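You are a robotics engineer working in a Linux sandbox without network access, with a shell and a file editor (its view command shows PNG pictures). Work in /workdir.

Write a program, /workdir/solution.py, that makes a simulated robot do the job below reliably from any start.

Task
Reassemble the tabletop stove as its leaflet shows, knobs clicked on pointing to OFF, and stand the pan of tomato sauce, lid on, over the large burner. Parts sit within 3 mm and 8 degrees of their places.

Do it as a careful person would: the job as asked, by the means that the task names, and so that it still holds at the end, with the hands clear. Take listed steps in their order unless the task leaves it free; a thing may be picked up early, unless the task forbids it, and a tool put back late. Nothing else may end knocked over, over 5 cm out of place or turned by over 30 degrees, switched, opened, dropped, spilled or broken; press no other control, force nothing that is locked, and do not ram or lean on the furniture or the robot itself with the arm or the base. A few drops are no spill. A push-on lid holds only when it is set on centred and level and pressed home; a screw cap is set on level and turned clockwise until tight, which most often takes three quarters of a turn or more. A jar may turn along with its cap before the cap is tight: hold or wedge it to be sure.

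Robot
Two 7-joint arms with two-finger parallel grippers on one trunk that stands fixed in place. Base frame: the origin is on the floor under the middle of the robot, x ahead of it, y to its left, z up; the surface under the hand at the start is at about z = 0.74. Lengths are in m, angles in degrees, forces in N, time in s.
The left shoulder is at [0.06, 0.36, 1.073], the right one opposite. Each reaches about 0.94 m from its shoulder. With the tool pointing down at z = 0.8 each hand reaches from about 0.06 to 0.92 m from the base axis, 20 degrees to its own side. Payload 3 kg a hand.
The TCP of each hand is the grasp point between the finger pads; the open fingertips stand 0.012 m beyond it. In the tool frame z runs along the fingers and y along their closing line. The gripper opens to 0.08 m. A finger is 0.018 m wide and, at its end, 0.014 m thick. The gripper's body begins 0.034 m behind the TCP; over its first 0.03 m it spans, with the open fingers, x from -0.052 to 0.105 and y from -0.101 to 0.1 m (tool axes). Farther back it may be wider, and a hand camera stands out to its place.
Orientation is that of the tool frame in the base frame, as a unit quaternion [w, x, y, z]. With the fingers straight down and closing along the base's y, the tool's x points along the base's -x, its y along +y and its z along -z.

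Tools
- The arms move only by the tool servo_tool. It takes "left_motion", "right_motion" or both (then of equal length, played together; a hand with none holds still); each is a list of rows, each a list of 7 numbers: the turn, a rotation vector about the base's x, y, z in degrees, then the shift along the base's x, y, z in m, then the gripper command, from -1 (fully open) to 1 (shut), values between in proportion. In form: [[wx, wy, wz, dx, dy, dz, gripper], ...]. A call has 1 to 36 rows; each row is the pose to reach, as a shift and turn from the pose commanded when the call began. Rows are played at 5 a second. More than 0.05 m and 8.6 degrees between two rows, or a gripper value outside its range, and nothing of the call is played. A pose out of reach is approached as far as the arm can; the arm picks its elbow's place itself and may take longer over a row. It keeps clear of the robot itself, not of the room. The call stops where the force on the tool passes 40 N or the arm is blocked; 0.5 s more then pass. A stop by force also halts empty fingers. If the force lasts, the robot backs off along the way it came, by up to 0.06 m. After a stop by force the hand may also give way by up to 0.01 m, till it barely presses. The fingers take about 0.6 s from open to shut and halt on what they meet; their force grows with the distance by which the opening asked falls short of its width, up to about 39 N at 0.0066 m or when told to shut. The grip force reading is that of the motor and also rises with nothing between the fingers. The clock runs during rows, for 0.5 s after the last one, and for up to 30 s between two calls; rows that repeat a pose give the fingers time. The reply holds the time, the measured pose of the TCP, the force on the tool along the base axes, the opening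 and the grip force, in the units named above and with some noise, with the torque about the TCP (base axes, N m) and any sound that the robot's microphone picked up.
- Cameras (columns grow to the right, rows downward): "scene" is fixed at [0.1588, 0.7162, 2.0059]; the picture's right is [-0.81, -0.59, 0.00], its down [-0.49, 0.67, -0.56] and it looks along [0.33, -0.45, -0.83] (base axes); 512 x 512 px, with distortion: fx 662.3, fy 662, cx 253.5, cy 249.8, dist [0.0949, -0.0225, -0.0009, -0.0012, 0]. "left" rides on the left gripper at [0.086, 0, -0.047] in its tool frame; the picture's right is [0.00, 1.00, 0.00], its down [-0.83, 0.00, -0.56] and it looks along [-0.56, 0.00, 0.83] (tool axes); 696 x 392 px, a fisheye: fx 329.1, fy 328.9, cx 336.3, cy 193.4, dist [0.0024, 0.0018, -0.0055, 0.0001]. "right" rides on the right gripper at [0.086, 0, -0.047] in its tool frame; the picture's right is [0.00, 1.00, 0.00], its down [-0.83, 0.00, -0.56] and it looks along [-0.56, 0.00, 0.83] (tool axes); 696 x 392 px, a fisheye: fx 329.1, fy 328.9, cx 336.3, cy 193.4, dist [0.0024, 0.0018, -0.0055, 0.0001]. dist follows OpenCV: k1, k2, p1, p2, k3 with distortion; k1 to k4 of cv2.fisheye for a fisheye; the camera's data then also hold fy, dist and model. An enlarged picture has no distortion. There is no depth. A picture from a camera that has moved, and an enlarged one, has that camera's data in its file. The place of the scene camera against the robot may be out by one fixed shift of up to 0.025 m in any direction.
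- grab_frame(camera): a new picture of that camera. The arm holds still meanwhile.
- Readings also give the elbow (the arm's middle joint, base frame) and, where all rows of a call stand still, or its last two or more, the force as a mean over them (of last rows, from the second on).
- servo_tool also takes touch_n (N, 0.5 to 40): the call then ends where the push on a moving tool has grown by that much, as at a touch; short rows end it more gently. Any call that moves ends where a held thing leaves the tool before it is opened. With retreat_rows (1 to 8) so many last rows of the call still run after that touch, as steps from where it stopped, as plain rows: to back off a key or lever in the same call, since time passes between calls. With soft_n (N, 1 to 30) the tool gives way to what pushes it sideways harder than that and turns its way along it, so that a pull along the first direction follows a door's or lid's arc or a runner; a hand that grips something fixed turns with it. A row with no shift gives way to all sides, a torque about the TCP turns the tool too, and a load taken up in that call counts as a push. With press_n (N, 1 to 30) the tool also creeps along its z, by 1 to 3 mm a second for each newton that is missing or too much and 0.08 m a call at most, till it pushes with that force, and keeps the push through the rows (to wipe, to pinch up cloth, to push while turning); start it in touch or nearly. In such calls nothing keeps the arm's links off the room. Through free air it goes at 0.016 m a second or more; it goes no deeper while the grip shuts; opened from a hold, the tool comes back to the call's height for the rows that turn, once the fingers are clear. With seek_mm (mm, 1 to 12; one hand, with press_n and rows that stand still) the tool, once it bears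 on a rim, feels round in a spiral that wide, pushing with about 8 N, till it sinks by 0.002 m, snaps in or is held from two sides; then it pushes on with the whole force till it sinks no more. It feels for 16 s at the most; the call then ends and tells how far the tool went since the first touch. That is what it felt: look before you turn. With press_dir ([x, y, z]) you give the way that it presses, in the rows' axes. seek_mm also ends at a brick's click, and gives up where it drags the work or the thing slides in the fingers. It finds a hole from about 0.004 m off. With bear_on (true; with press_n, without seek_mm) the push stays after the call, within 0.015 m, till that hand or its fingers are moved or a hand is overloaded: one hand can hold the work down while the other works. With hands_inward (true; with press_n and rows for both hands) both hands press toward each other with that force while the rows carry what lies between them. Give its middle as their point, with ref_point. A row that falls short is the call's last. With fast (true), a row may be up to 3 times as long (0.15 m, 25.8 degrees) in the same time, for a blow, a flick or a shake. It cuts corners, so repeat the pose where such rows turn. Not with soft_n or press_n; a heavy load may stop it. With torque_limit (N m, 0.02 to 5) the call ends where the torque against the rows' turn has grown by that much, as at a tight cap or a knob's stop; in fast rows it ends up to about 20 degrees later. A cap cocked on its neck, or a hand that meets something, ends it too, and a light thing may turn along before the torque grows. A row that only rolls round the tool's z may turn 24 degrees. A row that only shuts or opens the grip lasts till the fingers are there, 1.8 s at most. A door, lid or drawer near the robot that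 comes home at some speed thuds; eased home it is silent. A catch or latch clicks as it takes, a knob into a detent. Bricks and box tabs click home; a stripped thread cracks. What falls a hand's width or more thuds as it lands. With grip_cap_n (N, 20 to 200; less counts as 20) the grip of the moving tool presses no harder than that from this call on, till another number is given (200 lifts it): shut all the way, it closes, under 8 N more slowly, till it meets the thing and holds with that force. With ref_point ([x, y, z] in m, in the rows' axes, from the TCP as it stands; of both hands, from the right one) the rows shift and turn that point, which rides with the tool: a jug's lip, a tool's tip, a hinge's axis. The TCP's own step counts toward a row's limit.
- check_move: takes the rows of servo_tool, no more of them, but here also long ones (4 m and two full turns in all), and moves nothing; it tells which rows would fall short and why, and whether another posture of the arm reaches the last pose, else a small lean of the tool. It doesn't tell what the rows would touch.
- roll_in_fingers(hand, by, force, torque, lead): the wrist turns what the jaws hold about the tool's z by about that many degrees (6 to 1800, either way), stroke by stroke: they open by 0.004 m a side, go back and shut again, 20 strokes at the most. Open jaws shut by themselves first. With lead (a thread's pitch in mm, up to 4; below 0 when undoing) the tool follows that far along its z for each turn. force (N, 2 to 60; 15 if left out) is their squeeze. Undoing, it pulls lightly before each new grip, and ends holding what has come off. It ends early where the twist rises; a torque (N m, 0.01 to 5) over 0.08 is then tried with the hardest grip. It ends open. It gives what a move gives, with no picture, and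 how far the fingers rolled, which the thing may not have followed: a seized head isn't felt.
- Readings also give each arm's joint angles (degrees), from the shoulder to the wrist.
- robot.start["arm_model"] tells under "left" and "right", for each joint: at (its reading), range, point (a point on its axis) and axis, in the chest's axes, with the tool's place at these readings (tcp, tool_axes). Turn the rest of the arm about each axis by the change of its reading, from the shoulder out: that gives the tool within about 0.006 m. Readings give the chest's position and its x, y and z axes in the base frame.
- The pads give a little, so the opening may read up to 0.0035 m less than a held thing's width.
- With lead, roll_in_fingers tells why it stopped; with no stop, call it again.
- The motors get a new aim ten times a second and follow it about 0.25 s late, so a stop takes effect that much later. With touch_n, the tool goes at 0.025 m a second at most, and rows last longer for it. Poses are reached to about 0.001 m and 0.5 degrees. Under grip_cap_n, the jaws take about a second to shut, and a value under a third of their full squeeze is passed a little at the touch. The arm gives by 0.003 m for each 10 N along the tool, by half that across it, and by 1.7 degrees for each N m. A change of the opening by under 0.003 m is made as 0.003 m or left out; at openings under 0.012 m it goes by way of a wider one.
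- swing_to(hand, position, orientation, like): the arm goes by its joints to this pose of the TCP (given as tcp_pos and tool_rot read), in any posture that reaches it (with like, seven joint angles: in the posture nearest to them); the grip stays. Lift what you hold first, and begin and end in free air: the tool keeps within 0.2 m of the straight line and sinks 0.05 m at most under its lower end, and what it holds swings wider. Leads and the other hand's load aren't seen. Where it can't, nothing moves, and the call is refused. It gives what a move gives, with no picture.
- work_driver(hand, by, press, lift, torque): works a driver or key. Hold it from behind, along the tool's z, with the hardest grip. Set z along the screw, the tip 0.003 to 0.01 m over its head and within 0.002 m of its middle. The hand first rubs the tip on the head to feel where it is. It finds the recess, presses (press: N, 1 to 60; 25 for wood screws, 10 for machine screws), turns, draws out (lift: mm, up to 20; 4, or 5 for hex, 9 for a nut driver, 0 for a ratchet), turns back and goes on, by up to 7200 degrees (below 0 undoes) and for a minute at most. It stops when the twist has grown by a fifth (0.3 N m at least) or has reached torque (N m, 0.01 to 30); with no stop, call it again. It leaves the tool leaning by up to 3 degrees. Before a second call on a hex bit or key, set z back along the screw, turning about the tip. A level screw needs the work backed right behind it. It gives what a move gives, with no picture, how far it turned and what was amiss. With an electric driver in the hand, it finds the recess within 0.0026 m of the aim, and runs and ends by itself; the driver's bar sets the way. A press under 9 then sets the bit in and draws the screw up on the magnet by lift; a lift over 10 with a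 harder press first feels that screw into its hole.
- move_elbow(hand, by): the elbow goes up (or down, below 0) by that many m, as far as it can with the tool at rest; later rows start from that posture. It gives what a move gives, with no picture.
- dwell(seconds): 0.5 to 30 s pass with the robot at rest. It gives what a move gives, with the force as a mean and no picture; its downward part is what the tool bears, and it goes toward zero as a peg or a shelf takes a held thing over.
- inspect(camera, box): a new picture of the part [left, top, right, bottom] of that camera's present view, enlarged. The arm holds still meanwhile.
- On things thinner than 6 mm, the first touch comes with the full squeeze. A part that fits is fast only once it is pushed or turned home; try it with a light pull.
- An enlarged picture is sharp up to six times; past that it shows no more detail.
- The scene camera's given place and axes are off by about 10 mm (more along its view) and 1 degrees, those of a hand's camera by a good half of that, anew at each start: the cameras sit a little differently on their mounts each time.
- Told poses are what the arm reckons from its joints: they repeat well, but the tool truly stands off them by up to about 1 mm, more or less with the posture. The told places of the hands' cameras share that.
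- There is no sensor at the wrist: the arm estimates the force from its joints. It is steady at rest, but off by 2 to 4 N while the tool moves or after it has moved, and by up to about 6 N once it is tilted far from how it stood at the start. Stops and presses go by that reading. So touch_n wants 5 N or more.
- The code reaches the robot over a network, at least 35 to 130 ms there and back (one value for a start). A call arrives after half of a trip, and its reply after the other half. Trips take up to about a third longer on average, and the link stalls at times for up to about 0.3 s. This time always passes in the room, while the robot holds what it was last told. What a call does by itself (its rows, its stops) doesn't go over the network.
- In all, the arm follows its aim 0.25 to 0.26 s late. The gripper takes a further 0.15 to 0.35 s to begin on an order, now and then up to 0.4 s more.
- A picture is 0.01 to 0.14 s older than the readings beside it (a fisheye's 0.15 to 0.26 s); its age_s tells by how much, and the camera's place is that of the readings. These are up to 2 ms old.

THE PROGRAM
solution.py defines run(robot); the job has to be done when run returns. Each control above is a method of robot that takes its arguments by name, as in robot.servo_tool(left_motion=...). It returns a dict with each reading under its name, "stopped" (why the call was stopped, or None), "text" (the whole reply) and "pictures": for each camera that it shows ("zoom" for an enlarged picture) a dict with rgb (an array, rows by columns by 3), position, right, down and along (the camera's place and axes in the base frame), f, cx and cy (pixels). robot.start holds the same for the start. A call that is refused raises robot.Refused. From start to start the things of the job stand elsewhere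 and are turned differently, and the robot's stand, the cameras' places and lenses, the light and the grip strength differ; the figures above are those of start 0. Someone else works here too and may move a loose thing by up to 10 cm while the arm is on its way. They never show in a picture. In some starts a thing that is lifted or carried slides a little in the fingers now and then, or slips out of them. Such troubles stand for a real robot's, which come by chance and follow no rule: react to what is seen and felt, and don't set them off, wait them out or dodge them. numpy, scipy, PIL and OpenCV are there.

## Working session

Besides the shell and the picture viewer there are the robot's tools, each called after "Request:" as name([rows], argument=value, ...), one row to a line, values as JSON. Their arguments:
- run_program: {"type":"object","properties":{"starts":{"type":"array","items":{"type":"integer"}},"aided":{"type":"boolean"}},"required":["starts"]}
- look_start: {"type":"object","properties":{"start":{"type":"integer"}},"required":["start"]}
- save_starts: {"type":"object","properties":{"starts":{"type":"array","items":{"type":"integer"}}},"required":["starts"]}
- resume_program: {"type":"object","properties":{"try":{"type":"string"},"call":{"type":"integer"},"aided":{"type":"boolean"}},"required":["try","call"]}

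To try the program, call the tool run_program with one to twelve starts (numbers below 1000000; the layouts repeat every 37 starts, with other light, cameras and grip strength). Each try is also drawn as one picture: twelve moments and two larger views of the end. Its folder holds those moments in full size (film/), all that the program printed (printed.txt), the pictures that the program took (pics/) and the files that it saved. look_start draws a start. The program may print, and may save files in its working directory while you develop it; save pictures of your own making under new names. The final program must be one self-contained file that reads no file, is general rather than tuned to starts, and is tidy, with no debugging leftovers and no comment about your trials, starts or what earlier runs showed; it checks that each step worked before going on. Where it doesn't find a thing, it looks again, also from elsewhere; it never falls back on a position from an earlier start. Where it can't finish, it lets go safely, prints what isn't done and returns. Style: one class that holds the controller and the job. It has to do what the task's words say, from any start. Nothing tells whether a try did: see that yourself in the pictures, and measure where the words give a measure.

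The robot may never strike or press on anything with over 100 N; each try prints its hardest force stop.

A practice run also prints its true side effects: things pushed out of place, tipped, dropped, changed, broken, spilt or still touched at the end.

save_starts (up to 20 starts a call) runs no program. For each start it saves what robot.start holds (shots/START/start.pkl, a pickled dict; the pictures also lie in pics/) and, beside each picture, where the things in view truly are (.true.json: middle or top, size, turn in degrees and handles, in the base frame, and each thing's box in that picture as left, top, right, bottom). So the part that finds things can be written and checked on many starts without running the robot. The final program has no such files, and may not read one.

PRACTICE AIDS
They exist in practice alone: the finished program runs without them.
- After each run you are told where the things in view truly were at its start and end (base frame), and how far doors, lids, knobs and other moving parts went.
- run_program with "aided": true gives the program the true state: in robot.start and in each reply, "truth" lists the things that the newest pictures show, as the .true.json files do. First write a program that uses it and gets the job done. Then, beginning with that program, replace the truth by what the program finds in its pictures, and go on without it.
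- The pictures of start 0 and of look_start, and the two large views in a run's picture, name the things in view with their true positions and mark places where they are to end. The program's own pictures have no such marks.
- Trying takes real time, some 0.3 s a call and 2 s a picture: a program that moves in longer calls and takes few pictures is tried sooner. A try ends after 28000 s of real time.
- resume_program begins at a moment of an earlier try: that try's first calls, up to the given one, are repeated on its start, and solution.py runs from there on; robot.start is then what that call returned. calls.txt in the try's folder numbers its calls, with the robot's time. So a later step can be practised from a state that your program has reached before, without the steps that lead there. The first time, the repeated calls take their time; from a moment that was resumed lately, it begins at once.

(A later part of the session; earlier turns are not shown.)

Request:
run_program(starts=[299,300,301,302,303,304,305,306,307,308,309,310])

```text
start 299: the program ran to its end; ended at 892 s after 471 calls; force stops 0; side effects: none; picture: runs/043_start299/film.png
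truly, at the start (base frame, m): tabletop stove middle [0.624, -0.117, 0.779], turned -86.0 degrees; mixer tube middle [0.815, 0.105, 0.755], turned -108.0 degrees; large burner crown middle [0.726, 0.343, 0.749], turned -70.0 degrees; large flame cap middle [0.818, -0.115, 0.745], turned -82.0 degrees; pan stand middle [0.575, 0.208, 0.766], turned -84.0 degrees; mixer tube middle [0.814, 0.04, 0.755], turned -88.0 degrees; medium burner crown middle [0.896, 0.299, 0.749], turned -108.0 degrees; medium flame cap middle [0.826, -0.199, 0.745], turned -98.0 degrees; pan stand middle [0.744, 0.227, 0.766], turned -90.0 degrees; mixer tube middle [0.806, -0.019, 0.755], turned -63.0 degrees; small burner crown middle [0.868, 0.415, 0.749], turned -40.0 degrees; small flame cap middle [0.782, -0.312, 0.745], turned -86.0 degrees; pan stand middle [0.58, 0.381, 0.766], turned -58.0 degrees; small sauce pan middle [0.825, -0.511, 0.762], turned -91.0 degrees; pan lid middle [0.673, -0.45, 0.759], turned -92.0 degrees; control knob middle [0.445, -0.356, 0.752], turned -43.0 degrees
truly, at the end (base frame, m): tabletop stove middle [0.624, -0.117, 0.779], turned -86.0 degrees; large burner crown middle [0.638, 0.03, 0.815], turned -86.0 degrees; large flame cap middle [0.641, 0.03, 0.826], turned -88.0 degrees; pan stand middle [0.663, -0.259, 0.816], turned -87.0 degrees; medium burner crown middle [0.648, -0.115, 0.815], turned -86.0 degrees; medium flame cap middle [0.653, -0.116, 0.826], turned -94.0 degrees; pan stand middle [0.642, 0.03, 0.816], turned -86.0 degrees; small burner crown middle [0.657, -0.26, 0.815], turned -86.0 degrees; small flame cap middle [0.661, -0.26, 0.826], turned -92.0 degrees; pan stand middle [0.652, -0.114, 0.816], turned -86.0 degrees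; small sauce pan middle [0.621, 0.079, 0.864], turned 113.0 degrees; pan lid middle [0.643, 0.03, 0.9], turned -88.0 degrees; control knob middle [0.54, 0.023, 0.805], turned -87.0 degrees; control knob middle [0.55, -0.122, 0.805], turned -86.0 degrees; control knob middle [0.56, -0.266, 0.805], turned -87.0 degrees; jar lid middle [0.57, 0.603, 0.747], turned -90.0 degrees
Setback: the knob slipped out of the fingers.
Setback: something has been moved.
The stove is assembled and the lidded pan stands on it.

start 300: the program ran to its end; ended at 789 s after 418 calls; force stops 0; side effects: none; picture: runs/043_start300/film.png
truly, at the start (base frame, m): tabletop stove middle [0.587, -0.103, 0.779], turned -97.0 degrees; mixer tube middle [0.751, -0.023, 0.755], turned -124.0 degrees; large burner crown middle [0.726, 0.343, 0.749], turned -70.0 degrees; large flame cap middle [0.818, -0.077, 0.745], turned -98.0 degrees; pan stand middle [0.556, 0.216, 0.766], turned -88.0 degrees; mixer tube middle [0.748, 0.105, 0.755], turned -114.0 degrees; medium burner crown middle [0.857, 0.343, 0.749], turned -111.0 degrees; medium flame cap middle [0.832, -0.192, 0.745], turned -87.0 degrees; pan stand middle [0.785, 0.207, 0.766], turned -87.0 degrees; mixer tube middle [0.778, 0.055, 0.755], turned -84.0 degrees; small burner crown middle [0.715, 0.446, 0.749], turned -34.0 degrees; small flame cap middle [0.801, -0.267, 0.745], turned -127.0 degrees; pan stand middle [0.583, 0.385, 0.766], turned -109.0 degrees; small sauce pan middle [0.884, -0.512, 0.762], turned -90.0 degrees; pan lid middle [0.68, -0.469, 0.759], turned -83.0 degrees; control knob middle [0.497, -0.381, 0.752], turned -65.0 degrees
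truly, at the end (base frame, m): tabletop stove middle [0.587, -0.103, 0.779], turned -97.0 degrees; large burner crown middle [0.628, 0.038, 0.815], turned -97.0 degrees; large flame cap middle [0.633, 0.037, 0.826], turned -95.0 degrees; pan stand middle [0.633, 0.037, 0.816], turned -97.0 degrees; medium burner crown middle [0.611, -0.106, 0.815], turned -98.0 degrees; medium flame cap middle [0.616, -0.107, 0.826], turned -125.0 degrees; pan stand middle [0.597, -0.25, 0.816], turned -98.0 degrees; small burner crown middle [0.592, -0.251, 0.815], turned -97.0 degrees; small flame cap middle [0.597, -0.252, 0.826], turned -124.0 degrees; pan stand middle [0.616, -0.107, 0.816], turned -97.0 degrees; small sauce pan middle [0.621, 0.091, 0.864], turned 103.0 degrees; pan lid middle [0.633, 0.038, 0.9], turned -80.0 degrees; control knob middle [0.532, 0.05, 0.805], turned -97.0 degrees; control knob middle [0.496, -0.238, 0.805], turned -97.0 degrees; control knob middle [0.514, -0.094, 0.805], turned -98.0 degrees; jar lid middle [0.57, 0.603, 0.747], turned -90.0 degrees
The stove is assembled and the lidded pan stands on it.

start 301: the program ran to its end; ended at 775 s after 432 calls; force stops 0; side effects: none; picture: runs/043_start301/film.png
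truly, at the start (base frame, m): tabletop stove middle [0.627, -0.101, 0.779], turned -93.0 degrees; mixer tube middle [0.768, 0.078, 0.755], turned -106.0 degrees; large burner crown middle [0.687, 0.384, 0.749], turned -69.0 degrees; large flame cap middle [0.803, -0.145, 0.745], turned -100.0 degrees; pan stand middle [0.571, 0.22, 0.766], turned -94.0 degrees; mixer tube middle [0.782, -0.049, 0.755], turned -115.0 degrees; medium burner crown middle [0.867, 0.25, 0.749], turned -151.0 degrees; medium flame cap middle [0.801, -0.239, 0.745], turned -74.0 degrees; pan stand middle [0.733, 0.217, 0.766], turned -91.0 degrees; mixer tube middle [0.835, -0.021, 0.755], turned -115.0 degrees; small burner crown middle [0.811, 0.449, 0.749], turned -24.0 degrees; small flame cap middle [0.792, -0.313, 0.745], turned -84.0 degrees; pan stand middle [0.542, 0.383, 0.766], turned -67.0 degrees; small sauce pan middle [0.877, -0.489, 0.762], turned -102.0 degrees; pan lid middle [0.684, -0.446, 0.759], turned -83.0 degrees; control knob middle [0.566, -0.37, 0.752], turned -60.0 degrees
truly, at the end (base frame, m): tabletop stove middle [0.627, -0.101, 0.779], turned -93.0 degrees; large burner crown middle [0.658, 0.043, 0.815], turned -93.0 degrees; large flame cap middle [0.663, 0.042, 0.826], turned -62.0 degrees; pan stand middle [0.647, -0.247, 0.816], turned -93.0 degrees; medium burner crown middle [0.651, -0.102, 0.815], turned -94.0 degrees; medium flame cap middle [0.656, -0.103, 0.826], turned -58.0 degrees; pan stand middle [0.663, 0.042, 0.816], turned -94.0 degrees; small burner crown middle [0.644, -0.248, 0.815], turned -94.0 degrees; small flame cap middle [0.648, -0.248, 0.826], turned -87.0 degrees; pan stand middle [0.655, -0.104, 0.816], turned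 -93.0 degrees; small sauce pan middle [0.647, 0.093, 0.864], turned 107.0 degrees; pan lid middle [0.662, 0.041, 0.9], turned -87.0 degrees; control knob middle [0.553, -0.097, 0.805], turned -93.0 degrees; control knob middle [0.561, 0.048, 0.805], turned -93.0 degrees; control knob middle [0.545, -0.242, 0.805], turned -93.0 degrees; jar lid middle [0.57, 0.603, 0.747], turned -90.0 degrees
The stove is assembled and the lidded pan stands on it.

start 302: the program ran to its end; ended at 781 s after 430 calls; force stops 0; side effects: none; picture: runs/043_start302/film.png
truly, at the start (base frame, m): tabletop stove middle [0.586, -0.106, 0.779], turned -96.0 degrees; mixer tube middle [0.689, 0.157, 0.755], turned -73.0 degrees; large burner crown middle [0.707, 0.289, 0.749], turned -86.0 degrees; large flame cap middle [0.799, -0.101, 0.745], turned -58.0 degrees; pan stand middle [0.568, 0.222, 0.766], turned -89.0 degrees; mixer tube middle [0.83, 0.062, 0.755], turned -58.0 degrees; medium burner crown middle [0.824, 0.341, 0.749], turned -115.0 degrees; medium flame cap middle [0.819, -0.243, 0.745], turned -91.0 degrees; pan stand middle [0.845, 0.205, 0.766], turned -99.0 degrees; mixer tube middle [0.813, 0.027, 0.755], turned -125.0 degrees; small burner crown middle [0.915, 0.371, 0.749], turned -38.0 degrees; small flame cap middle [0.802, -0.338, 0.745], turned -76.0 degrees; pan stand middle [0.547, 0.377, 0.766], turned -74.0 degrees; small sauce pan middle [0.857, -0.508, 0.762], turned -88.0 degrees; pan lid middle [0.679, -0.441, 0.759], turned -97.0 degrees; control knob middle [0.521, -0.382, 0.752], turned -52.0 degrees
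truly, at the end (base frame, m): tabletop stove middle [0.586, -0.106, 0.779], turned -96.0 degrees; large burner crown middle [0.625, 0.036, 0.815], turned -96.0 degrees; large flame cap middle [0.63, 0.034, 0.826], turned -54.0 degrees; pan stand middle [0.63, 0.035, 0.816], turned -96.0 degrees; medium burner crown middle [0.61, -0.109, 0.815], turned -96.0 degrees; medium flame cap middle [0.614, -0.11, 0.826], turned -106.0 degrees; pan stand middle [0.599, -0.254, 0.816], turned -96.0 degrees; small burner crown middle [0.594, -0.254, 0.815], turned -96.0 degrees; small flame cap middle [0.599, -0.254, 0.826], turned -73.0 degrees; pan stand middle [0.614, -0.109, 0.816], turned -97.0 degrees; small sauce pan middle [0.618, 0.086, 0.864], turned 104.0 degrees; pan lid middle [0.63, 0.033, 0.9], turned -93.0 degrees; control knob middle [0.497, -0.242, 0.805], turned -96.0 degrees; control knob middle [0.513, -0.098, 0.805], turned -97.0 degrees; control knob middle [0.528, 0.046, 0.805], turned -96.0 degrees; jar lid middle [0.57, 0.603, 0.747], turned -90.0 degrees
The stove is assembled and the lidded pan stands on it.

start 303: the program ran to its end; ended at 857 s after 461 calls; force stops 0; side effects: none; picture: runs/043_start303/film.png
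truly, at the start (base frame, m): tabletop stove middle [0.636, -0.102, 0.779], turned -96.0 degrees; mixer tube middle [0.791, 0.09, 0.755], turned -115.0 degrees; large burner crown middle [0.726, 0.336, 0.749], turned -78.0 degrees; large flame cap middle [0.813, -0.078, 0.745], turned -82.0 degrees; pan stand middle [0.574, 0.211, 0.766], turned -90.0 degrees; mixer tube middle [0.8, 0.016, 0.755], turned -72.0 degrees; medium burner crown middle [0.891, 0.28, 0.749], turned -102.0 degrees; medium flame cap middle [0.812, -0.201, 0.745], turned -93.0 degrees; pan stand middle [0.729, 0.216, 0.766], turned -95.0 degrees; mixer tube middle [0.786, -0.019, 0.755], turned -89.0 degrees; small burner crown middle [0.813, 0.374, 0.749], turned -28.0 degrees; small flame cap middle [0.818, -0.297, 0.745], turned -75.0 degrees; pan stand middle [0.544, 0.396, 0.766], turned -62.0 degrees; small sauce pan middle [0.85, -0.487, 0.762], turned -100.0 degrees; pan lid middle [0.677, -0.45, 0.759], turned -90.0 degrees; control knob middle [0.469, -0.361, 0.752], turned -71.0 degrees
truly, at the end (base frame, m): tabletop stove middle [0.636, -0.102, 0.779], turned -96.0 degrees; large burner crown middle [0.674, 0.041, 0.815], turned -96.0 degrees; large flame cap middle [0.678, 0.041, 0.826], turned -118.0 degrees; pan stand middle [0.65, -0.25, 0.816], turned -96.0 degrees; medium burner crown middle [0.66, -0.103, 0.815], turned -95.0 degrees; medium flame cap middle [0.664, -0.104, 0.826], turned -108.0 degrees; pan stand middle [0.679, 0.04, 0.816], turned -96.0 degrees; small burner crown middle [0.646, -0.248, 0.815], turned -95.0 degrees; small flame cap middle [0.65, -0.248, 0.826], turned -70.0 degrees; pan stand middle [0.664, -0.105, 0.816], turned -96.0 degrees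; small sauce pan middle [0.666, 0.093, 0.864], turned 104.0 degrees; pan lid middle [0.68, 0.04, 0.9], turned -86.0 degrees; control knob middle [0.577, 0.05, 0.805], turned -96.0 degrees; control knob middle [0.563, -0.095, 0.805], turned -96.0 degrees; control knob middle [0.549, -0.239, 0.805], turned -96.0 degrees; jar lid middle [0.57, 0.603, 0.747], turned -90.0 degrees
Setback: the medium crown slipped out of the fingers.
The stove is assembled and the lidded pan stands on it.

start 304: the program ran to its end; ended at 975 s after 503 calls; force stops 0; side effects: none; picture: runs/043_start304/film.png
truly, at the start (base frame, m): tabletop stove middle [0.622, -0.126, 0.779], turned -89.0 degrees; mixer tube middle [0.758, 0.042, 0.755], turned -106.0 degrees; large burner crown middle [0.721, 0.34, 0.749], turned -67.0 degrees; large flame cap middle [0.825, -0.141, 0.745], turned -92.0 degrees; pan stand middle [0.548, 0.184, 0.766], turned -101.0 degrees; mixer tube middle [0.793, 0.032, 0.755], turned -94.0 degrees; medium burner crown middle [0.899, 0.215, 0.749], turned -89.0 degrees; medium flame cap middle [0.82, -0.223, 0.745], turned -104.0 degrees; pan stand middle [0.753, 0.193, 0.766], turned -78.0 degrees; mixer tube middle [0.818, -0.03, 0.755], turned -92.0 degrees; small burner crown middle [0.779, 0.449, 0.749], turned -4.0 degrees; small flame cap middle [0.79, -0.327, 0.745], turned -65.0 degrees; pan stand middle [0.58, 0.339, 0.766], turned -82.0 degrees; small sauce pan middle [0.851, -0.506, 0.762], turned -92.0 degrees; pan lid middle [0.684, -0.473, 0.759], turned -93.0 degrees; control knob middle [0.474, -0.398, 0.752], turned -39.0 degrees
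truly, at the end (base frame, m): tabletop stove middle [0.622, -0.126, 0.779], turned -89.0 degrees; large burner crown middle [0.644, 0.019, 0.815], turned -90.0 degrees; large flame cap middle [0.648, 0.019, 0.826], turned -101.0 degrees; pan stand middle [0.652, -0.271, 0.816], turned -90.0 degrees; medium burner crown middle [0.646, -0.126, 0.815], turned -89.0 degrees; medium flame cap middle [0.651, -0.127, 0.826], turned -127.0 degrees; pan stand middle [0.65, -0.126, 0.816], turned -90.0 degrees; small burner crown middle [0.647, -0.27, 0.815], turned -90.0 degrees; small flame cap middle [0.651, -0.27, 0.826], turned -64.0 degrees; pan stand middle [0.648, 0.019, 0.816], turned -90.0 degrees; small sauce pan middle [0.631, 0.07, 0.864], turned 110.0 degrees; pan lid middle [0.65, 0.019, 0.9], turned -93.0 degrees; control knob middle [0.547, 0.018, 0.805], turned -90.0 degrees; control knob middle [0.548, -0.127, 0.805], turned -89.0 degrees; control knob middle [0.549, -0.272, 0.805], turned -90.0 degrees; jar lid middle [0.57, 0.603, 0.747], turned -90.0 degrees
Setback: the medium crown slipped out of the fingers.
Setback: the medium crown is not between the fingers.
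Setback: the medium cap slipped out of the fingers.
Setback: the medium cap slipped out of the fingers.
The stove is assembled and the lidded pan stands on it.

start 305: the program ran to its end; ended at 774 s after 437 calls; force stops 0; side effects: none; picture: runs/043_start305/film.png
truly, at the start (base frame, m): tabletop stove middle [0.617, -0.118, 0.779], turned -86.0 degrees; mixer tube middle [0.707, 0.178, 0.755], turned -86.0 degrees; large burner crown middle [0.707, 0.343, 0.749], turned -71.0 degrees; large flame cap middle [0.79, -0.141, 0.745], turned -81.0 degrees; pan stand middle [0.546, 0.197, 0.766], turned -79.0 degrees; mixer tube middle [0.764, 0.065, 0.755], turned -101.0 degrees; medium burner crown middle [0.857, 0.316, 0.749], turned -119.0 degrees; medium flame cap middle [0.797, -0.23, 0.745], turned -86.0 degrees; pan stand middle [0.803, 0.201, 0.766], turned -91.0 degrees; mixer tube middle [0.773, -0.03, 0.755], turned -98.0 degrees; small burner crown middle [0.721, 0.431, 0.749], turned -44.0 degrees; small flame cap middle [0.786, -0.335, 0.745], turned -100.0 degrees; pan stand middle [0.583, 0.409, 0.766], turned -83.0 degrees; small sauce pan middle [0.865, -0.517, 0.762], turned -110.0 degrees; pan lid middle [0.671, -0.436, 0.759], turned -90.0 degrees; control knob middle [0.492, -0.414, 0.752], turned -92.0 degrees
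truly, at the end (base frame, m): tabletop stove middle [0.617, -0.118, 0.779], turned -86.0 degrees; large burner crown middle [0.63, 0.028, 0.815], turned -86.0 degrees; large flame cap middle [0.634, 0.029, 0.826], turned -117.0 degrees; pan stand middle [0.634, 0.028, 0.816], turned -86.0 degrees; medium burner crown middle [0.64, -0.115, 0.815], turned -85.0 degrees; medium flame cap middle [0.645, -0.115, 0.826], turned -71.0 degrees; pan stand middle [0.657, -0.26, 0.816], turned -85.0 degrees; small burner crown middle [0.652, -0.26, 0.815], turned -86.0 degrees; small flame cap middle [0.657, -0.26, 0.826], turned -106.0 degrees; pan stand middle [0.646, -0.116, 0.816], turned -86.0 degrees; small sauce pan middle [0.611, 0.078, 0.864], turned 114.0 degrees; pan lid middle [0.634, 0.028, 0.9], turned -85.0 degrees; control knob middle [0.532, 0.021, 0.805], turned -85.0 degrees; control knob middle [0.555, -0.268, 0.805], turned -86.0 degrees; control knob middle [0.543, -0.123, 0.805], turned -86.0 degrees; jar lid middle [0.57, 0.603, 0.747], turned -90.0 degrees
Setback: something has been moved.
The stove is assembled and the lidded pan stands on it.

start 306: the program ran to its end; ended at 798 s after 431 calls; force stops 0; side effects: none; picture: runs/043_start306/film.png
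truly, at the start (base frame, m): tabletop stove middle [0.614, -0.115, 0.779], turned -91.0 degrees; mixer tube middle [0.708, 0.18, 0.755], turned -97.0 degrees; large burner crown middle [0.712, 0.341, 0.749], turned -102.0 degrees; large flame cap middle [0.79, -0.116, 0.745], turned -94.0 degrees; pan stand middle [0.587, 0.205, 0.766], turned -69.0 degrees; mixer tube middle [0.762, 0.027, 0.755], turned -116.0 degrees; medium burner crown middle [0.861, 0.355, 0.749], turned -152.0 degrees; medium flame cap middle [0.8, -0.212, 0.745], turned -96.0 degrees; pan stand middle [0.813, 0.19, 0.766], turned -97.0 degrees; mixer tube middle [0.815, 0.023, 0.755], turned -57.0 degrees; small burner crown middle [0.706, 0.442, 0.749], turned -44.0 degrees; small flame cap middle [0.777, -0.283, 0.745], turned -104.0 degrees; pan stand middle [0.534, 0.4, 0.766], turned -102.0 degrees; small sauce pan middle [0.856, -0.509, 0.762], turned -97.0 degrees; pan lid middle [0.672, -0.443, 0.759], turned -92.0 degrees; control knob middle [0.452, -0.326, 0.752], turned -72.0 degrees
truly, at the end (base frame, m): tabletop stove middle [0.614, -0.115, 0.779], turned -91.0 degrees; large burner crown middle [0.638, 0.03, 0.815], turned -91.0 degrees; large flame cap middle [0.642, 0.03, 0.826], turned -105.0 degrees; pan stand middle [0.641, -0.26, 0.816], turned -91.0 degrees; medium burner crown middle [0.637, -0.115, 0.815], turned -91.0 degrees; medium flame cap middle [0.642, -0.115, 0.826], turned -86.0 degrees; pan stand middle [0.644, 0.03, 0.816], turned -91.0 degrees; small burner crown middle [0.636, -0.26, 0.815], turned -91.0 degrees; small flame cap middle [0.641, -0.26, 0.826], turned -104.0 degrees; pan stand middle [0.642, -0.115, 0.816], turned -91.0 degrees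; small sauce pan middle [0.626, 0.08, 0.864], turned 110.0 degrees; pan lid middle [0.644, 0.029, 0.9], turned -92.0 degrees; control knob middle [0.538, -0.259, 0.805], turned -91.0 degrees; control knob middle [0.541, 0.031, 0.805], turned -91.0 degrees; control knob middle [0.54, -0.114, 0.805], turned -91.0 degrees; jar lid middle [0.57, 0.603, 0.747], turned -90.0 degrees
The stove is assembled and the lidded pan stands on it.

start 307: the program ran to its end; ended at 825 s after 436 calls; force stops 0; side effects: none; picture: runs/043_start307/film.png
truly, at the start (base frame, m): tabletop stove middle [0.59, -0.104, 0.779], turned -86.0 degrees; mixer tube middle [0.743, 0.076, 0.755], turned -89.0 degrees; large burner crown middle [0.666, 0.375, 0.749], turned -77.0 degrees; large flame cap middle [0.787, -0.136, 0.745], turned -92.0 degrees; pan stand middle [0.613, 0.209, 0.766], turned -86.0 degrees; mixer tube middle [0.818, 0.052, 0.755], turned -105.0 degrees; medium burner crown middle [0.898, 0.336, 0.749], turned -100.0 degrees; medium flame cap middle [0.777, -0.221, 0.745], turned -97.0 degrees; pan stand middle [0.84, 0.196, 0.766], turned -116.0 degrees; mixer tube middle [0.829, -0.023, 0.755], turned -123.0 degrees; small burner crown middle [0.801, 0.333, 0.749], turned 1.0 degrees; small flame cap middle [0.809, -0.338, 0.745], turned -89.0 degrees; pan stand middle [0.535, 0.356, 0.766], turned -83.0 degrees; small sauce pan middle [0.849, -0.516, 0.762], turned -93.0 degrees; pan lid middle [0.677, -0.45, 0.759], turned -90.0 degrees; control knob middle [0.566, -0.376, 0.752], turned -54.0 degrees
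truly, at the end (base frame, m): tabletop stove middle [0.59, -0.104, 0.779], turned -86.0 degrees; large burner crown middle [0.602, 0.042, 0.815], turned -86.0 degrees; large flame cap middle [0.607, 0.042, 0.826], turned -89.0 degrees; pan stand middle [0.608, 0.043, 0.816], turned -86.0 degrees; medium burner crown middle [0.614, -0.102, 0.815], turned -86.0 degrees; medium flame cap middle [0.619, -0.101, 0.826], turned -83.0 degrees; pan stand middle [0.629, -0.247, 0.816], turned -86.0 degrees; small burner crown middle [0.625, -0.248, 0.815], turned -85.0 degrees; small flame cap middle [0.629, -0.248, 0.826], turned -95.0 degrees; pan stand middle [0.619, -0.102, 0.816], turned -86.0 degrees; small sauce pan middle [0.585, 0.092, 0.864], turned 114.0 degrees; pan lid middle [0.608, 0.043, 0.9], turned -96.0 degrees; control knob middle [0.517, -0.11, 0.805], turned -86.0 degrees; control knob middle [0.527, -0.254, 0.805], turned -86.0 degrees; control knob middle [0.506, 0.035, 0.805], turned -86.0 degrees; jar lid middle [0.57, 0.603, 0.747], turned -90.0 degrees
The stove is assembled and the lidded pan stands on it.

start 308: the program ran to its end; ended at 1127 s after 563 calls; force stops 0; side effects: none; picture: runs/043_start308/film.png
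truly, at the start (base frame, m): tabletop stove middle [0.594, -0.1, 0.779], turned -91.0 degrees; mixer tube middle [0.842, -0.023, 0.755], turned -90.0 degrees; large burner crown middle [0.68, 0.311, 0.749], turned -66.0 degrees; large flame cap middle [0.794, -0.107, 0.745], turned -70.0 degrees; pan stand middle [0.527, 0.212, 0.766], turned -103.0 degrees; mixer tube middle [0.759, 0.062, 0.755], turned -105.0 degrees; medium burner crown middle [0.888, 0.337, 0.749], turned -135.0 degrees; medium flame cap middle [0.783, -0.196, 0.745], turned -75.0 degrees; pan stand middle [0.824, 0.204, 0.766], turned -81.0 degrees; mixer tube middle [0.777, 0.004, 0.755], turned -125.0 degrees; small burner crown middle [0.739, 0.392, 0.749], turned 0.0 degrees; small flame cap middle [0.794, -0.293, 0.745], turned -76.0 degrees; pan stand middle [0.521, 0.384, 0.766], turned -65.0 degrees; small sauce pan middle [0.876, -0.497, 0.762], turned -115.0 degrees; pan lid middle [0.671, -0.463, 0.759], turned -90.0 degrees; control knob middle [0.423, -0.297, 0.752], turned -102.0 degrees
truly, at the end (base frame, m): tabletop stove middle [0.594, -0.1, 0.779], turned -91.0 degrees; large burner crown middle [0.621, 0.044, 0.815], turned -91.0 degrees; large flame cap middle [0.625, 0.045, 0.826], turned -61.0 degrees; pan stand middle [0.622, -0.101, 0.816], turned -91.0 degrees; medium burner crown middle [0.618, -0.101, 0.815], turned -91.0 degrees; medium flame cap middle [0.622, -0.102, 0.826], turned -86.0 degrees; pan stand middle [0.625, 0.045, 0.816], turned -91.0 degrees; small burner crown middle [0.614, -0.246, 0.815], turned -91.0 degrees; small flame cap middle [0.619, -0.246, 0.826], turned -77.0 degrees; pan stand middle [0.619, -0.246, 0.816], turned -92.0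 degrees; small sauce pan middle [0.608, 0.095, 0.864], turned 108.0 degrees; pan lid middle [0.625, 0.044, 0.9], turned -92.0 degrees; control knob middle [0.517, -0.243, 0.805], turned -91.0 degrees; control knob middle [0.52, -0.098, 0.805], turned -91.0 degrees; control knob middle [0.524, 0.046, 0.805], turned -92.0 degrees; jar lid middle [0.57, 0.603, 0.747], turned -90.0 degrees
Setback: the tube slipped out of the fingers.
Setback: the tube slipped out of the fingers.
Setback: something has been moved.
Setback: the small crown slipped out of the fingers.
Setback: the stand slipped out of the fingers.
The stove is assembled and the lidded pan stands on it.

start 309: the program ran to its end; ended at 730 s after 406 calls; force stops 0; side effects: none; picture: runs/043_start309/film.png
truly, at the start (base frame, m): tabletop stove middle [0.606, -0.095, 0.779], turned -91.0 degrees; mixer tube middle [0.783, -0.048, 0.755], turned -75.0 degrees; large burner crown middle [0.726, 0.343, 0.749], turned -70.0 degrees; large flame cap middle [0.791, -0.124, 0.745], turned -103.0 degrees; pan stand middle [0.54, 0.213, 0.766], turned -89.0 degrees; mixer tube middle [0.801, 0.09, 0.755], turned -56.0 degrees; medium burner crown middle [0.821, 0.342, 0.749], turned -125.0 degrees; medium flame cap middle [0.788, -0.234, 0.745], turned -105.0 degrees; pan stand middle [0.816, 0.22, 0.766], turned -84.0 degrees; mixer tube middle [0.741, 0.083, 0.755], turned -99.0 degrees; small burner crown middle [0.732, 0.426, 0.749], turned -44.0 degrees; small flame cap middle [0.757, -0.302, 0.745], turned -87.0 degrees; pan stand middle [0.561, 0.392, 0.766], turned -62.0 degrees; small sauce pan middle [0.875, -0.495, 0.762], turned -108.0 degrees; pan lid middle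 [0.677, -0.45, 0.759], turned -90.0 degrees; control knob middle [0.557, -0.384, 0.752], turned -93.0 degrees
truly, at the end (base frame, m): tabletop stove middle [0.606, -0.095, 0.779], turned -91.0 degrees; large burner crown middle [0.634, 0.05, 0.815], turned -91.0 degrees; large flame cap middle [0.638, 0.05, 0.826], turned -134.0 degrees; pan stand middle [0.631, -0.24, 0.816], turned -91.0 degrees; medium burner crown middle [0.63, -0.096, 0.815], turned -91.0 degrees; medium flame cap middle [0.635, -0.096, 0.826], turned -96.0 degrees; pan stand middle [0.638, 0.051, 0.816], turned -92.0 degrees; small burner crown middle [0.627, -0.24, 0.815], turned -91.0 degrees; small flame cap middle [0.631, -0.24, 0.826], turned -99.0 degrees; pan stand middle [0.635, -0.096, 0.816], turned -92.0 degrees; small sauce pan middle [0.621, 0.101, 0.864], turned 108.0 degrees; pan lid middle [0.638, 0.051, 0.9], turned -92.0 degrees; control knob middle [0.536, 0.052, 0.805], turned -92.0 degrees; control knob middle [0.532, -0.093, 0.805], turned -91.0 degrees; control knob middle [0.529, -0.238, 0.805], turned -92.0 degrees; jar lid middle [0.57, 0.603, 0.747], turned -90.0 degrees
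The stove is assembled and the lidded pan stands on it.

start 310: the program ran to its end; ended at 820 s after 445 calls; force stops 0; side effects: none; picture: runs/043_start310/film.png
truly, at the start (base frame, m): tabletop stove middle [0.586, -0.116, 0.779], turned -89.0 degrees; mixer tube middle [0.731, -0.033, 0.755], turned -63.0 degrees; large burner crown middle [0.726, 0.343, 0.749], turned -70.0 degrees; large flame cap middle [0.769, -0.096, 0.745], turned -109.0 degrees; pan stand middle [0.609, 0.214, 0.766], turned -100.0 degrees; mixer tube middle [0.753, 0.031, 0.755], turned -99.0 degrees; medium burner crown middle [0.933, 0.303, 0.749], turned -98.0 degrees; medium flame cap middle [0.743, -0.253, 0.745], turned -103.0 degrees; pan stand middle [0.811, 0.207, 0.766], turned -95.0 degrees; mixer tube middle [0.818, 0.02, 0.755], turned -82.0 degrees; small burner crown middle [0.839, 0.336, 0.749], turned 5.0 degrees; small flame cap middle [0.81, -0.277, 0.745], turned -84.0 degrees; pan stand middle [0.598, 0.368, 0.766], turned -86.0 degrees; small sauce pan middle [0.898, -0.498, 0.762], turned -100.0 degrees; pan lid middle [0.699, -0.472, 0.759], turned -98.0 degrees; control knob middle [0.49, -0.407, 0.752], turned -71.0 degrees
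truly, at the end (base frame, m): tabletop stove middle [0.586, -0.116, 0.779], turned -89.0 degrees; large burner crown middle [0.606, 0.029, 0.815], turned -88.0 degrees; large flame cap middle [0.611, 0.03, 0.826], turned -107.0 degrees; pan stand middle [0.619, -0.26, 0.816], turned -89.0 degrees; medium burner crown middle [0.609, -0.116, 0.815], turned -89.0 degrees; medium flame cap middle [0.614, -0.116, 0.826], turned -81.0 degrees; pan stand middle [0.614, -0.115, 0.816], turned -89.0 degrees; small burner crown middle [0.613, -0.261, 0.815], turned -89.0 degrees; small flame cap middle [0.617, -0.26, 0.826], turned -63.0 degrees; pan stand middle [0.61, 0.029, 0.816], turned -88.0 degrees; small sauce pan middle [0.591, 0.079, 0.864], turned 112.0 degrees; pan lid middle [0.611, 0.029, 0.9], turned -96.0 degrees; control knob middle [0.512, -0.118, 0.805], turned -89.0 degrees; control knob middle [0.508, 0.027, 0.805], turned -89.0 degrees; control knob middle [0.516, -0.263, 0.805], turned -89.0 degrees; jar lid middle [0.57, 0.603, 0.747], turned -90.0 degrees
The stove is assembled and the lidded pan stands on it.
```

```bash
cd /workdir; python3 dev/sum.py runs/043_start* | cut -c1-150
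```

```text
== runs/043_start299 471 calls; checks 18 max xy 0.8 min found 0.52 jams 2 seeks 0
      [273]    hold [-0.2  0.1 -2.5] [ 0.1  0.1 -0.2] 0.79 78
   [292] TROUBLE the knob slipped out of the fingers at [ 0.47 -0.25  0.85] 
      [311]    hold [-0.7  0.1 -7.6] [-0.1 -1.9 -0.2] 0.9 87
   [346] TROUBLE something has been moved 
== runs/043_start300 418 calls; checks 18 max xy 1.0 min found 0.54 jams 0 seeks 0
== runs/043_start301 432 calls; checks 18 max xy 1.7 min found 0.55 jams 1 seeks 0
== runs/043_start302 430 calls; checks 18 max xy 1.9 min found 0.59 jams 2 seeks 0
      [151]    hold [ 0.2  0.1 -0.2] [ 0.2 -2.8  0.4] 0.69 227
== runs/043_start303 461 calls; checks 18 max xy 1.2 min found 0.59 jams 0 seeks 0
   [132] TROUBLE the medium crown slipped out of the fingers at [0.42 0.01 0.77] 
      [153]    hold [ 0.2 -0.  -1.4] [-0.4 -0.3  3. ] 0.7 281
      [378]    hold [-0.8  0.  -2.1] [ 0.1 -0.1 -0. ] 0.81 321
== runs/043_start304 503 calls; checks 18 max xy 1.3 min found 0.61 jams 1 seeks 0
      [111]    hold [-0.5 -0.1  0.1] [ 0.5  0.1 -3.5] 0.74 322
   [133] TROUBLE the medium crown slipped out of the fingers at [0.9  0.22 0.85] 
   [165] TROUBLE the medium crown is not between the fingers 
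   [251] TROUBLE the medium cap slipped out of the fingers at [ 0.82 -0.22  0.85] 
   [269] TROUBLE the medium cap slipped out of the fingers at [ 0.82 -0.22  0.77] 
      [414]    hold [ 0.3 -0.  -0.3] [-0.   2.8 -0. ] 0.9 316
== runs/043_start305 437 calls; checks 18 max xy 1.3 min found 0.55 jams 2 seeks 0
   [43] TROUBLE something has been moved 
== runs/043_start306 431 calls; checks 18 max xy 1.1 min found 0.57 jams 2 seeks 0
      [137]    hold [ 0.5 -0.   0.3] [-0.4  5.5  0.5] 0.75 241
== runs/043_start307 436 calls; checks 18 max xy 1.1 min found 0.6 jams 0 seeks 0
== runs/043_start308 563 calls; checks 18 max xy 1.3 min found 0.56 jams 1 seeks 0
   [92] TROUBLE the tube slipped out of the fingers at [ 0.84 -0.02  0.85] 
   [110] TROUBLE the tube slipped out of the fingers at [ 0.83 -0.05  0.85] 
   [128]    miss [-2.  -0.9 -2.2] [-0.3  0.2  0.1] 
      [152]    hold [ 3.3  0.1 -2. ] [ 0.1 13.6 -0.5] 0.83 84
   [163] TROUBLE something has been moved 
   [237] TROUBLE the small crown slipped out of the fingers at [0.74 0.4  0.78] 
   [455] TROUBLE the stand slipped out of the fingers at [0.56 0.23 0.89] 
      [475]    hold [ 0.7 -0.  -0.7] [ 0.1  4.6 -0.1] 0.85 344
== runs/043_start309 406 calls; checks 18 max xy 1.6 min found 0.54 jams 1 seeks 0
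== runs/043_start310 445 calls; checks 18 max xy 0.9 min found 0.61 jams 1 seeks 0
```

```bash
cd /workdir; awk -F'[][]' '$2>=84 && $2<=166' runs/043_start308/dbg.txt | cut -c1-170; echo; awk -F'[][]' '$2>=128 && $2<=200' runs/043_start304/dbg.txt | cut -c1-170 | grep -v found
```

```text
[86]    above [842.4 -22.2 739.8  -0.    0. ] 0.83 81 
[87]    short -0.6 off [0.6 0.4] push 0.9
[88]    close [842.3 -22.4 740.1  -0.    0.1] 0.92 76 off [-0.   0.7  1. ]
[90]    gap 0.0129 of 0.014
[92]    ! the held thing left the tool; the commanded p None
[92] TROUBLE the tube slipped out of the fingers
[101] located tube [ 838.5  -37.2  746.7 -106.8   89.9] 0.84
[101]    still large cap False [ 0.2 -0.  -0.3] 0.4 0.94 323
[101]    still tube False [ 0.  -0.  -0.2] 0.1 0.84 213
[101] clear tube [ 838.5  -37.2  746.9 -106.8   89.9] 10.4
[101] 217s tube [ 838.5  -37.2  746.9 -106.8   89.9] -> away right [163.  30.   0.] [  0.404  -0.02    0.756 180.     -0.      0.   ] 10.4
[105]    above [ 839.1  -37.6  747.  -106.8   89.9] 0.88 50 
[106]    short -0.3 off [0.1 0.6] push 1.2
[107]    close [ 838.8  -37.6  746.8 -106.4   89.9] 0.96 50 off [-0.   0.7  0.1]
[108]    gap 0.03 of 0.0292
[110]    ! the held thing left the tool; the commanded p None
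[110] TROUBLE the tube slipped out of the fingers
[119] located tube [ 854.9   22.9  746.3 -106.4   89.6] 0.82
[119]    still medium cap False [ 0.2 -0.7 -0.7] 0.4 0.91 214
[119]    still large cap False [ 0.  -0.5 -0.6] 0.1 0.9 318
[119]    still tube False [ 0.  -0.  -0.4] 0.4 0.77 245
[119] clear tube [ 854.9   22.9  746.9 -106.4   89.6] 11.9
[119] 278s tube [ 854.9   22.9  746.9 -106.4   89.6] -> away left [-16. -26.  -0.] [ 0.403  0.02   0.754 -0.    24.    -0.   ] 11.9
[122]    above [ 854.6   22.9  746.9 -105.6   89.6] 0.72 50 
[123]    short 1.3 off [0.2 0.5] push 3.2
[125]    close [ 854.9   22.8  746.4 -106.    89.6] 0.87 50 off [-0.8 -0.5 -1.6]
[127]    gap 0.03 of 0.0292
[128]    miss [-2.  -0.9 -2.2] [-0.3  0.2  0.1]
[132]    hold [ 0.2 -0.  -0.5] [-0.1 -0.6  0.1] 0.93 38
[134]    ! the force on the tool changed by as much as w None
[134]    short -0.7 off [ 0.4 -0.1] push 2.7
[137] clear tube [400.4  34.5 747.  180.   90. ] 12.2
[137] 332s tube [400.4  34.5 747.  180.   90. ] -> away right [-90. -23.  10.] [  0.506   0.1     0.815 170.     67.      0.   ] 12.2
[142]    above [400.7   4.6 745.8   0.1  90. ] 0.86 81 
[143]    ! the force on the tool changed by as much as w None
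[143]    short 2.7 off [-0.7  0.1] push 2.1
[144]    close [400.7   5.2 746.4   0.3  89.9] 0.85 87 off [-1.3  0.2 -1.7]
[146]    gap 0.0129 of 0.014
[152]    hold [ 3.3  0.1 -2. ] [ 0.1 13.6 -0.5] 0.83 84
[154]    ! the force on the tool changed by as much as w None
[154]    short 1.2 off [-0.4 -0.2] push 1.3
[157] clear tube [ 516.3   98.3  789.8 -130.     0. ] 0.5
[157] 380s tube [ 516.3   98.3  789.8 -130.     0. ] -> away left [160.  -0.   0.] [  0.4     0.04    0.766 160.     -0.      0.   ] 0.5
[163]    gone tube 81 0.32
[163] TROUBLE something has been moved

[128]    short -0.1 off [ 0.1 -0.6] push 0.0
[129]    close [904.2 215.1 740.3   1.6   0.1] 0.85 269 off [ 0.  -0.8  0.4]
[131]    gap 0.0486 of 0.05
[133]    ! the held thing left the tool; the commanded p None
[133] TROUBLE the medium crown slipped out of the fingers
[142] located medium crown [897.7 215.8 739.8  -4.6   0.1] 0.77
[142]    still stand False [-0.1  0.5 -0. ] 0.2 0.9 981
[142]    still medium crown False [-0.   0.  -0.2] 0.1 0.76 922
[142] 301s medium crown [897.7 215.8 740.   -4.6   0. ] -> stopover left [-175.   25.    0.] [   0.417   -0.024    0.757 -124.468   25.       0.   ] 5.1
[145]    above [897.4 216.9 739.7  -4.5   0. ] 0.78 290 
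[146]    short 0.6 off [0.3 0.3] push 2.2
[147]    close [897.4 217.  740.2  -4.4   0.1] 0.84 267 off [ 0.3  0.1 -0. ]
[148]    gap 0.0486 of 0.05
[153]    hold [ 0.1 -0.  -0. ] [ 0.2 -0.1 -0.1] 0.82 255
[155]    short -0.1 off [0.3 0.4] push 3.9
[159] 353s medium crown [420.3 -19.8 740.   45.5   0. ] -> place right [16. 16.  0.] [  0.653  -0.129   0.822 -29.468  15.955  -0.055] 1.5
[163]    above [420.2 -20.2 740.1  45.7   0. ] 0.72 309 
[164]    short -0.1 off [1.  0.4] push 0.2
[165] TROUBLE the medium crown is not between the fingers
[170] 375s medium crown [462.5  20.  740.   44.4   0. ] -> place left [-6. -0.  0.] [  0.65   -0.127   0.82  -49.468  -0.061  -0.036] 1.6
[173]    above [461.3  20.6 739.9  44.3   0. ] 0.71 304 
[174]    short 0.1 off [-0.3  0.2] push 2.0
[175]    close [461.4  20.8 739.9  44.4   0.1] 0.78 273 off [ 0.4  0.  -0.1]
[176]    gap 0.0492 of 0.05
[180]    hold [ 0.1  0.1 -0. ] [-0. -0.  0.] 0.7 262
[180]    base [ 0.4  0.7 -0.1] 0.8 254
[182]    hold [-0.2 -0.1  0.1] [-0.1  0.1 -0.2] 0.67 262
[182]    base [-0.  -0.   0.1] 0.75 471
[184]    short 0.3 off [-0.1  0.1] push 3.4
[189]    base [-0.2  0.   0. ] 0.72 158
[189]    CHECK medium crown [-0.1 -0.2  0.1] [-0.2  0.4  0.1] 0.64 272
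[189] 409s small crown [780.6 452.3 740.   86.3   0. ] -> stopover left [86. -0.  0.] [ 0.42   0.1    0.754  0.412 -0.     0.   ] 2.7
[192]    above [780.1 452.8 739.5  86.    0. ] 0.73 256 
[193]    short 0.1 off [-0.1 -0.1] push 0.8
[194]    close [779.9 452.9 739.7  86.3   0.1] 0.81 236 off [0.2 0.2 0.1]
[195]    gap 0.0393 of 0.04
[200]    hold [ 0.1 -0.   0. ] [ 0.  -0.1  0. ] 0.78 224
```

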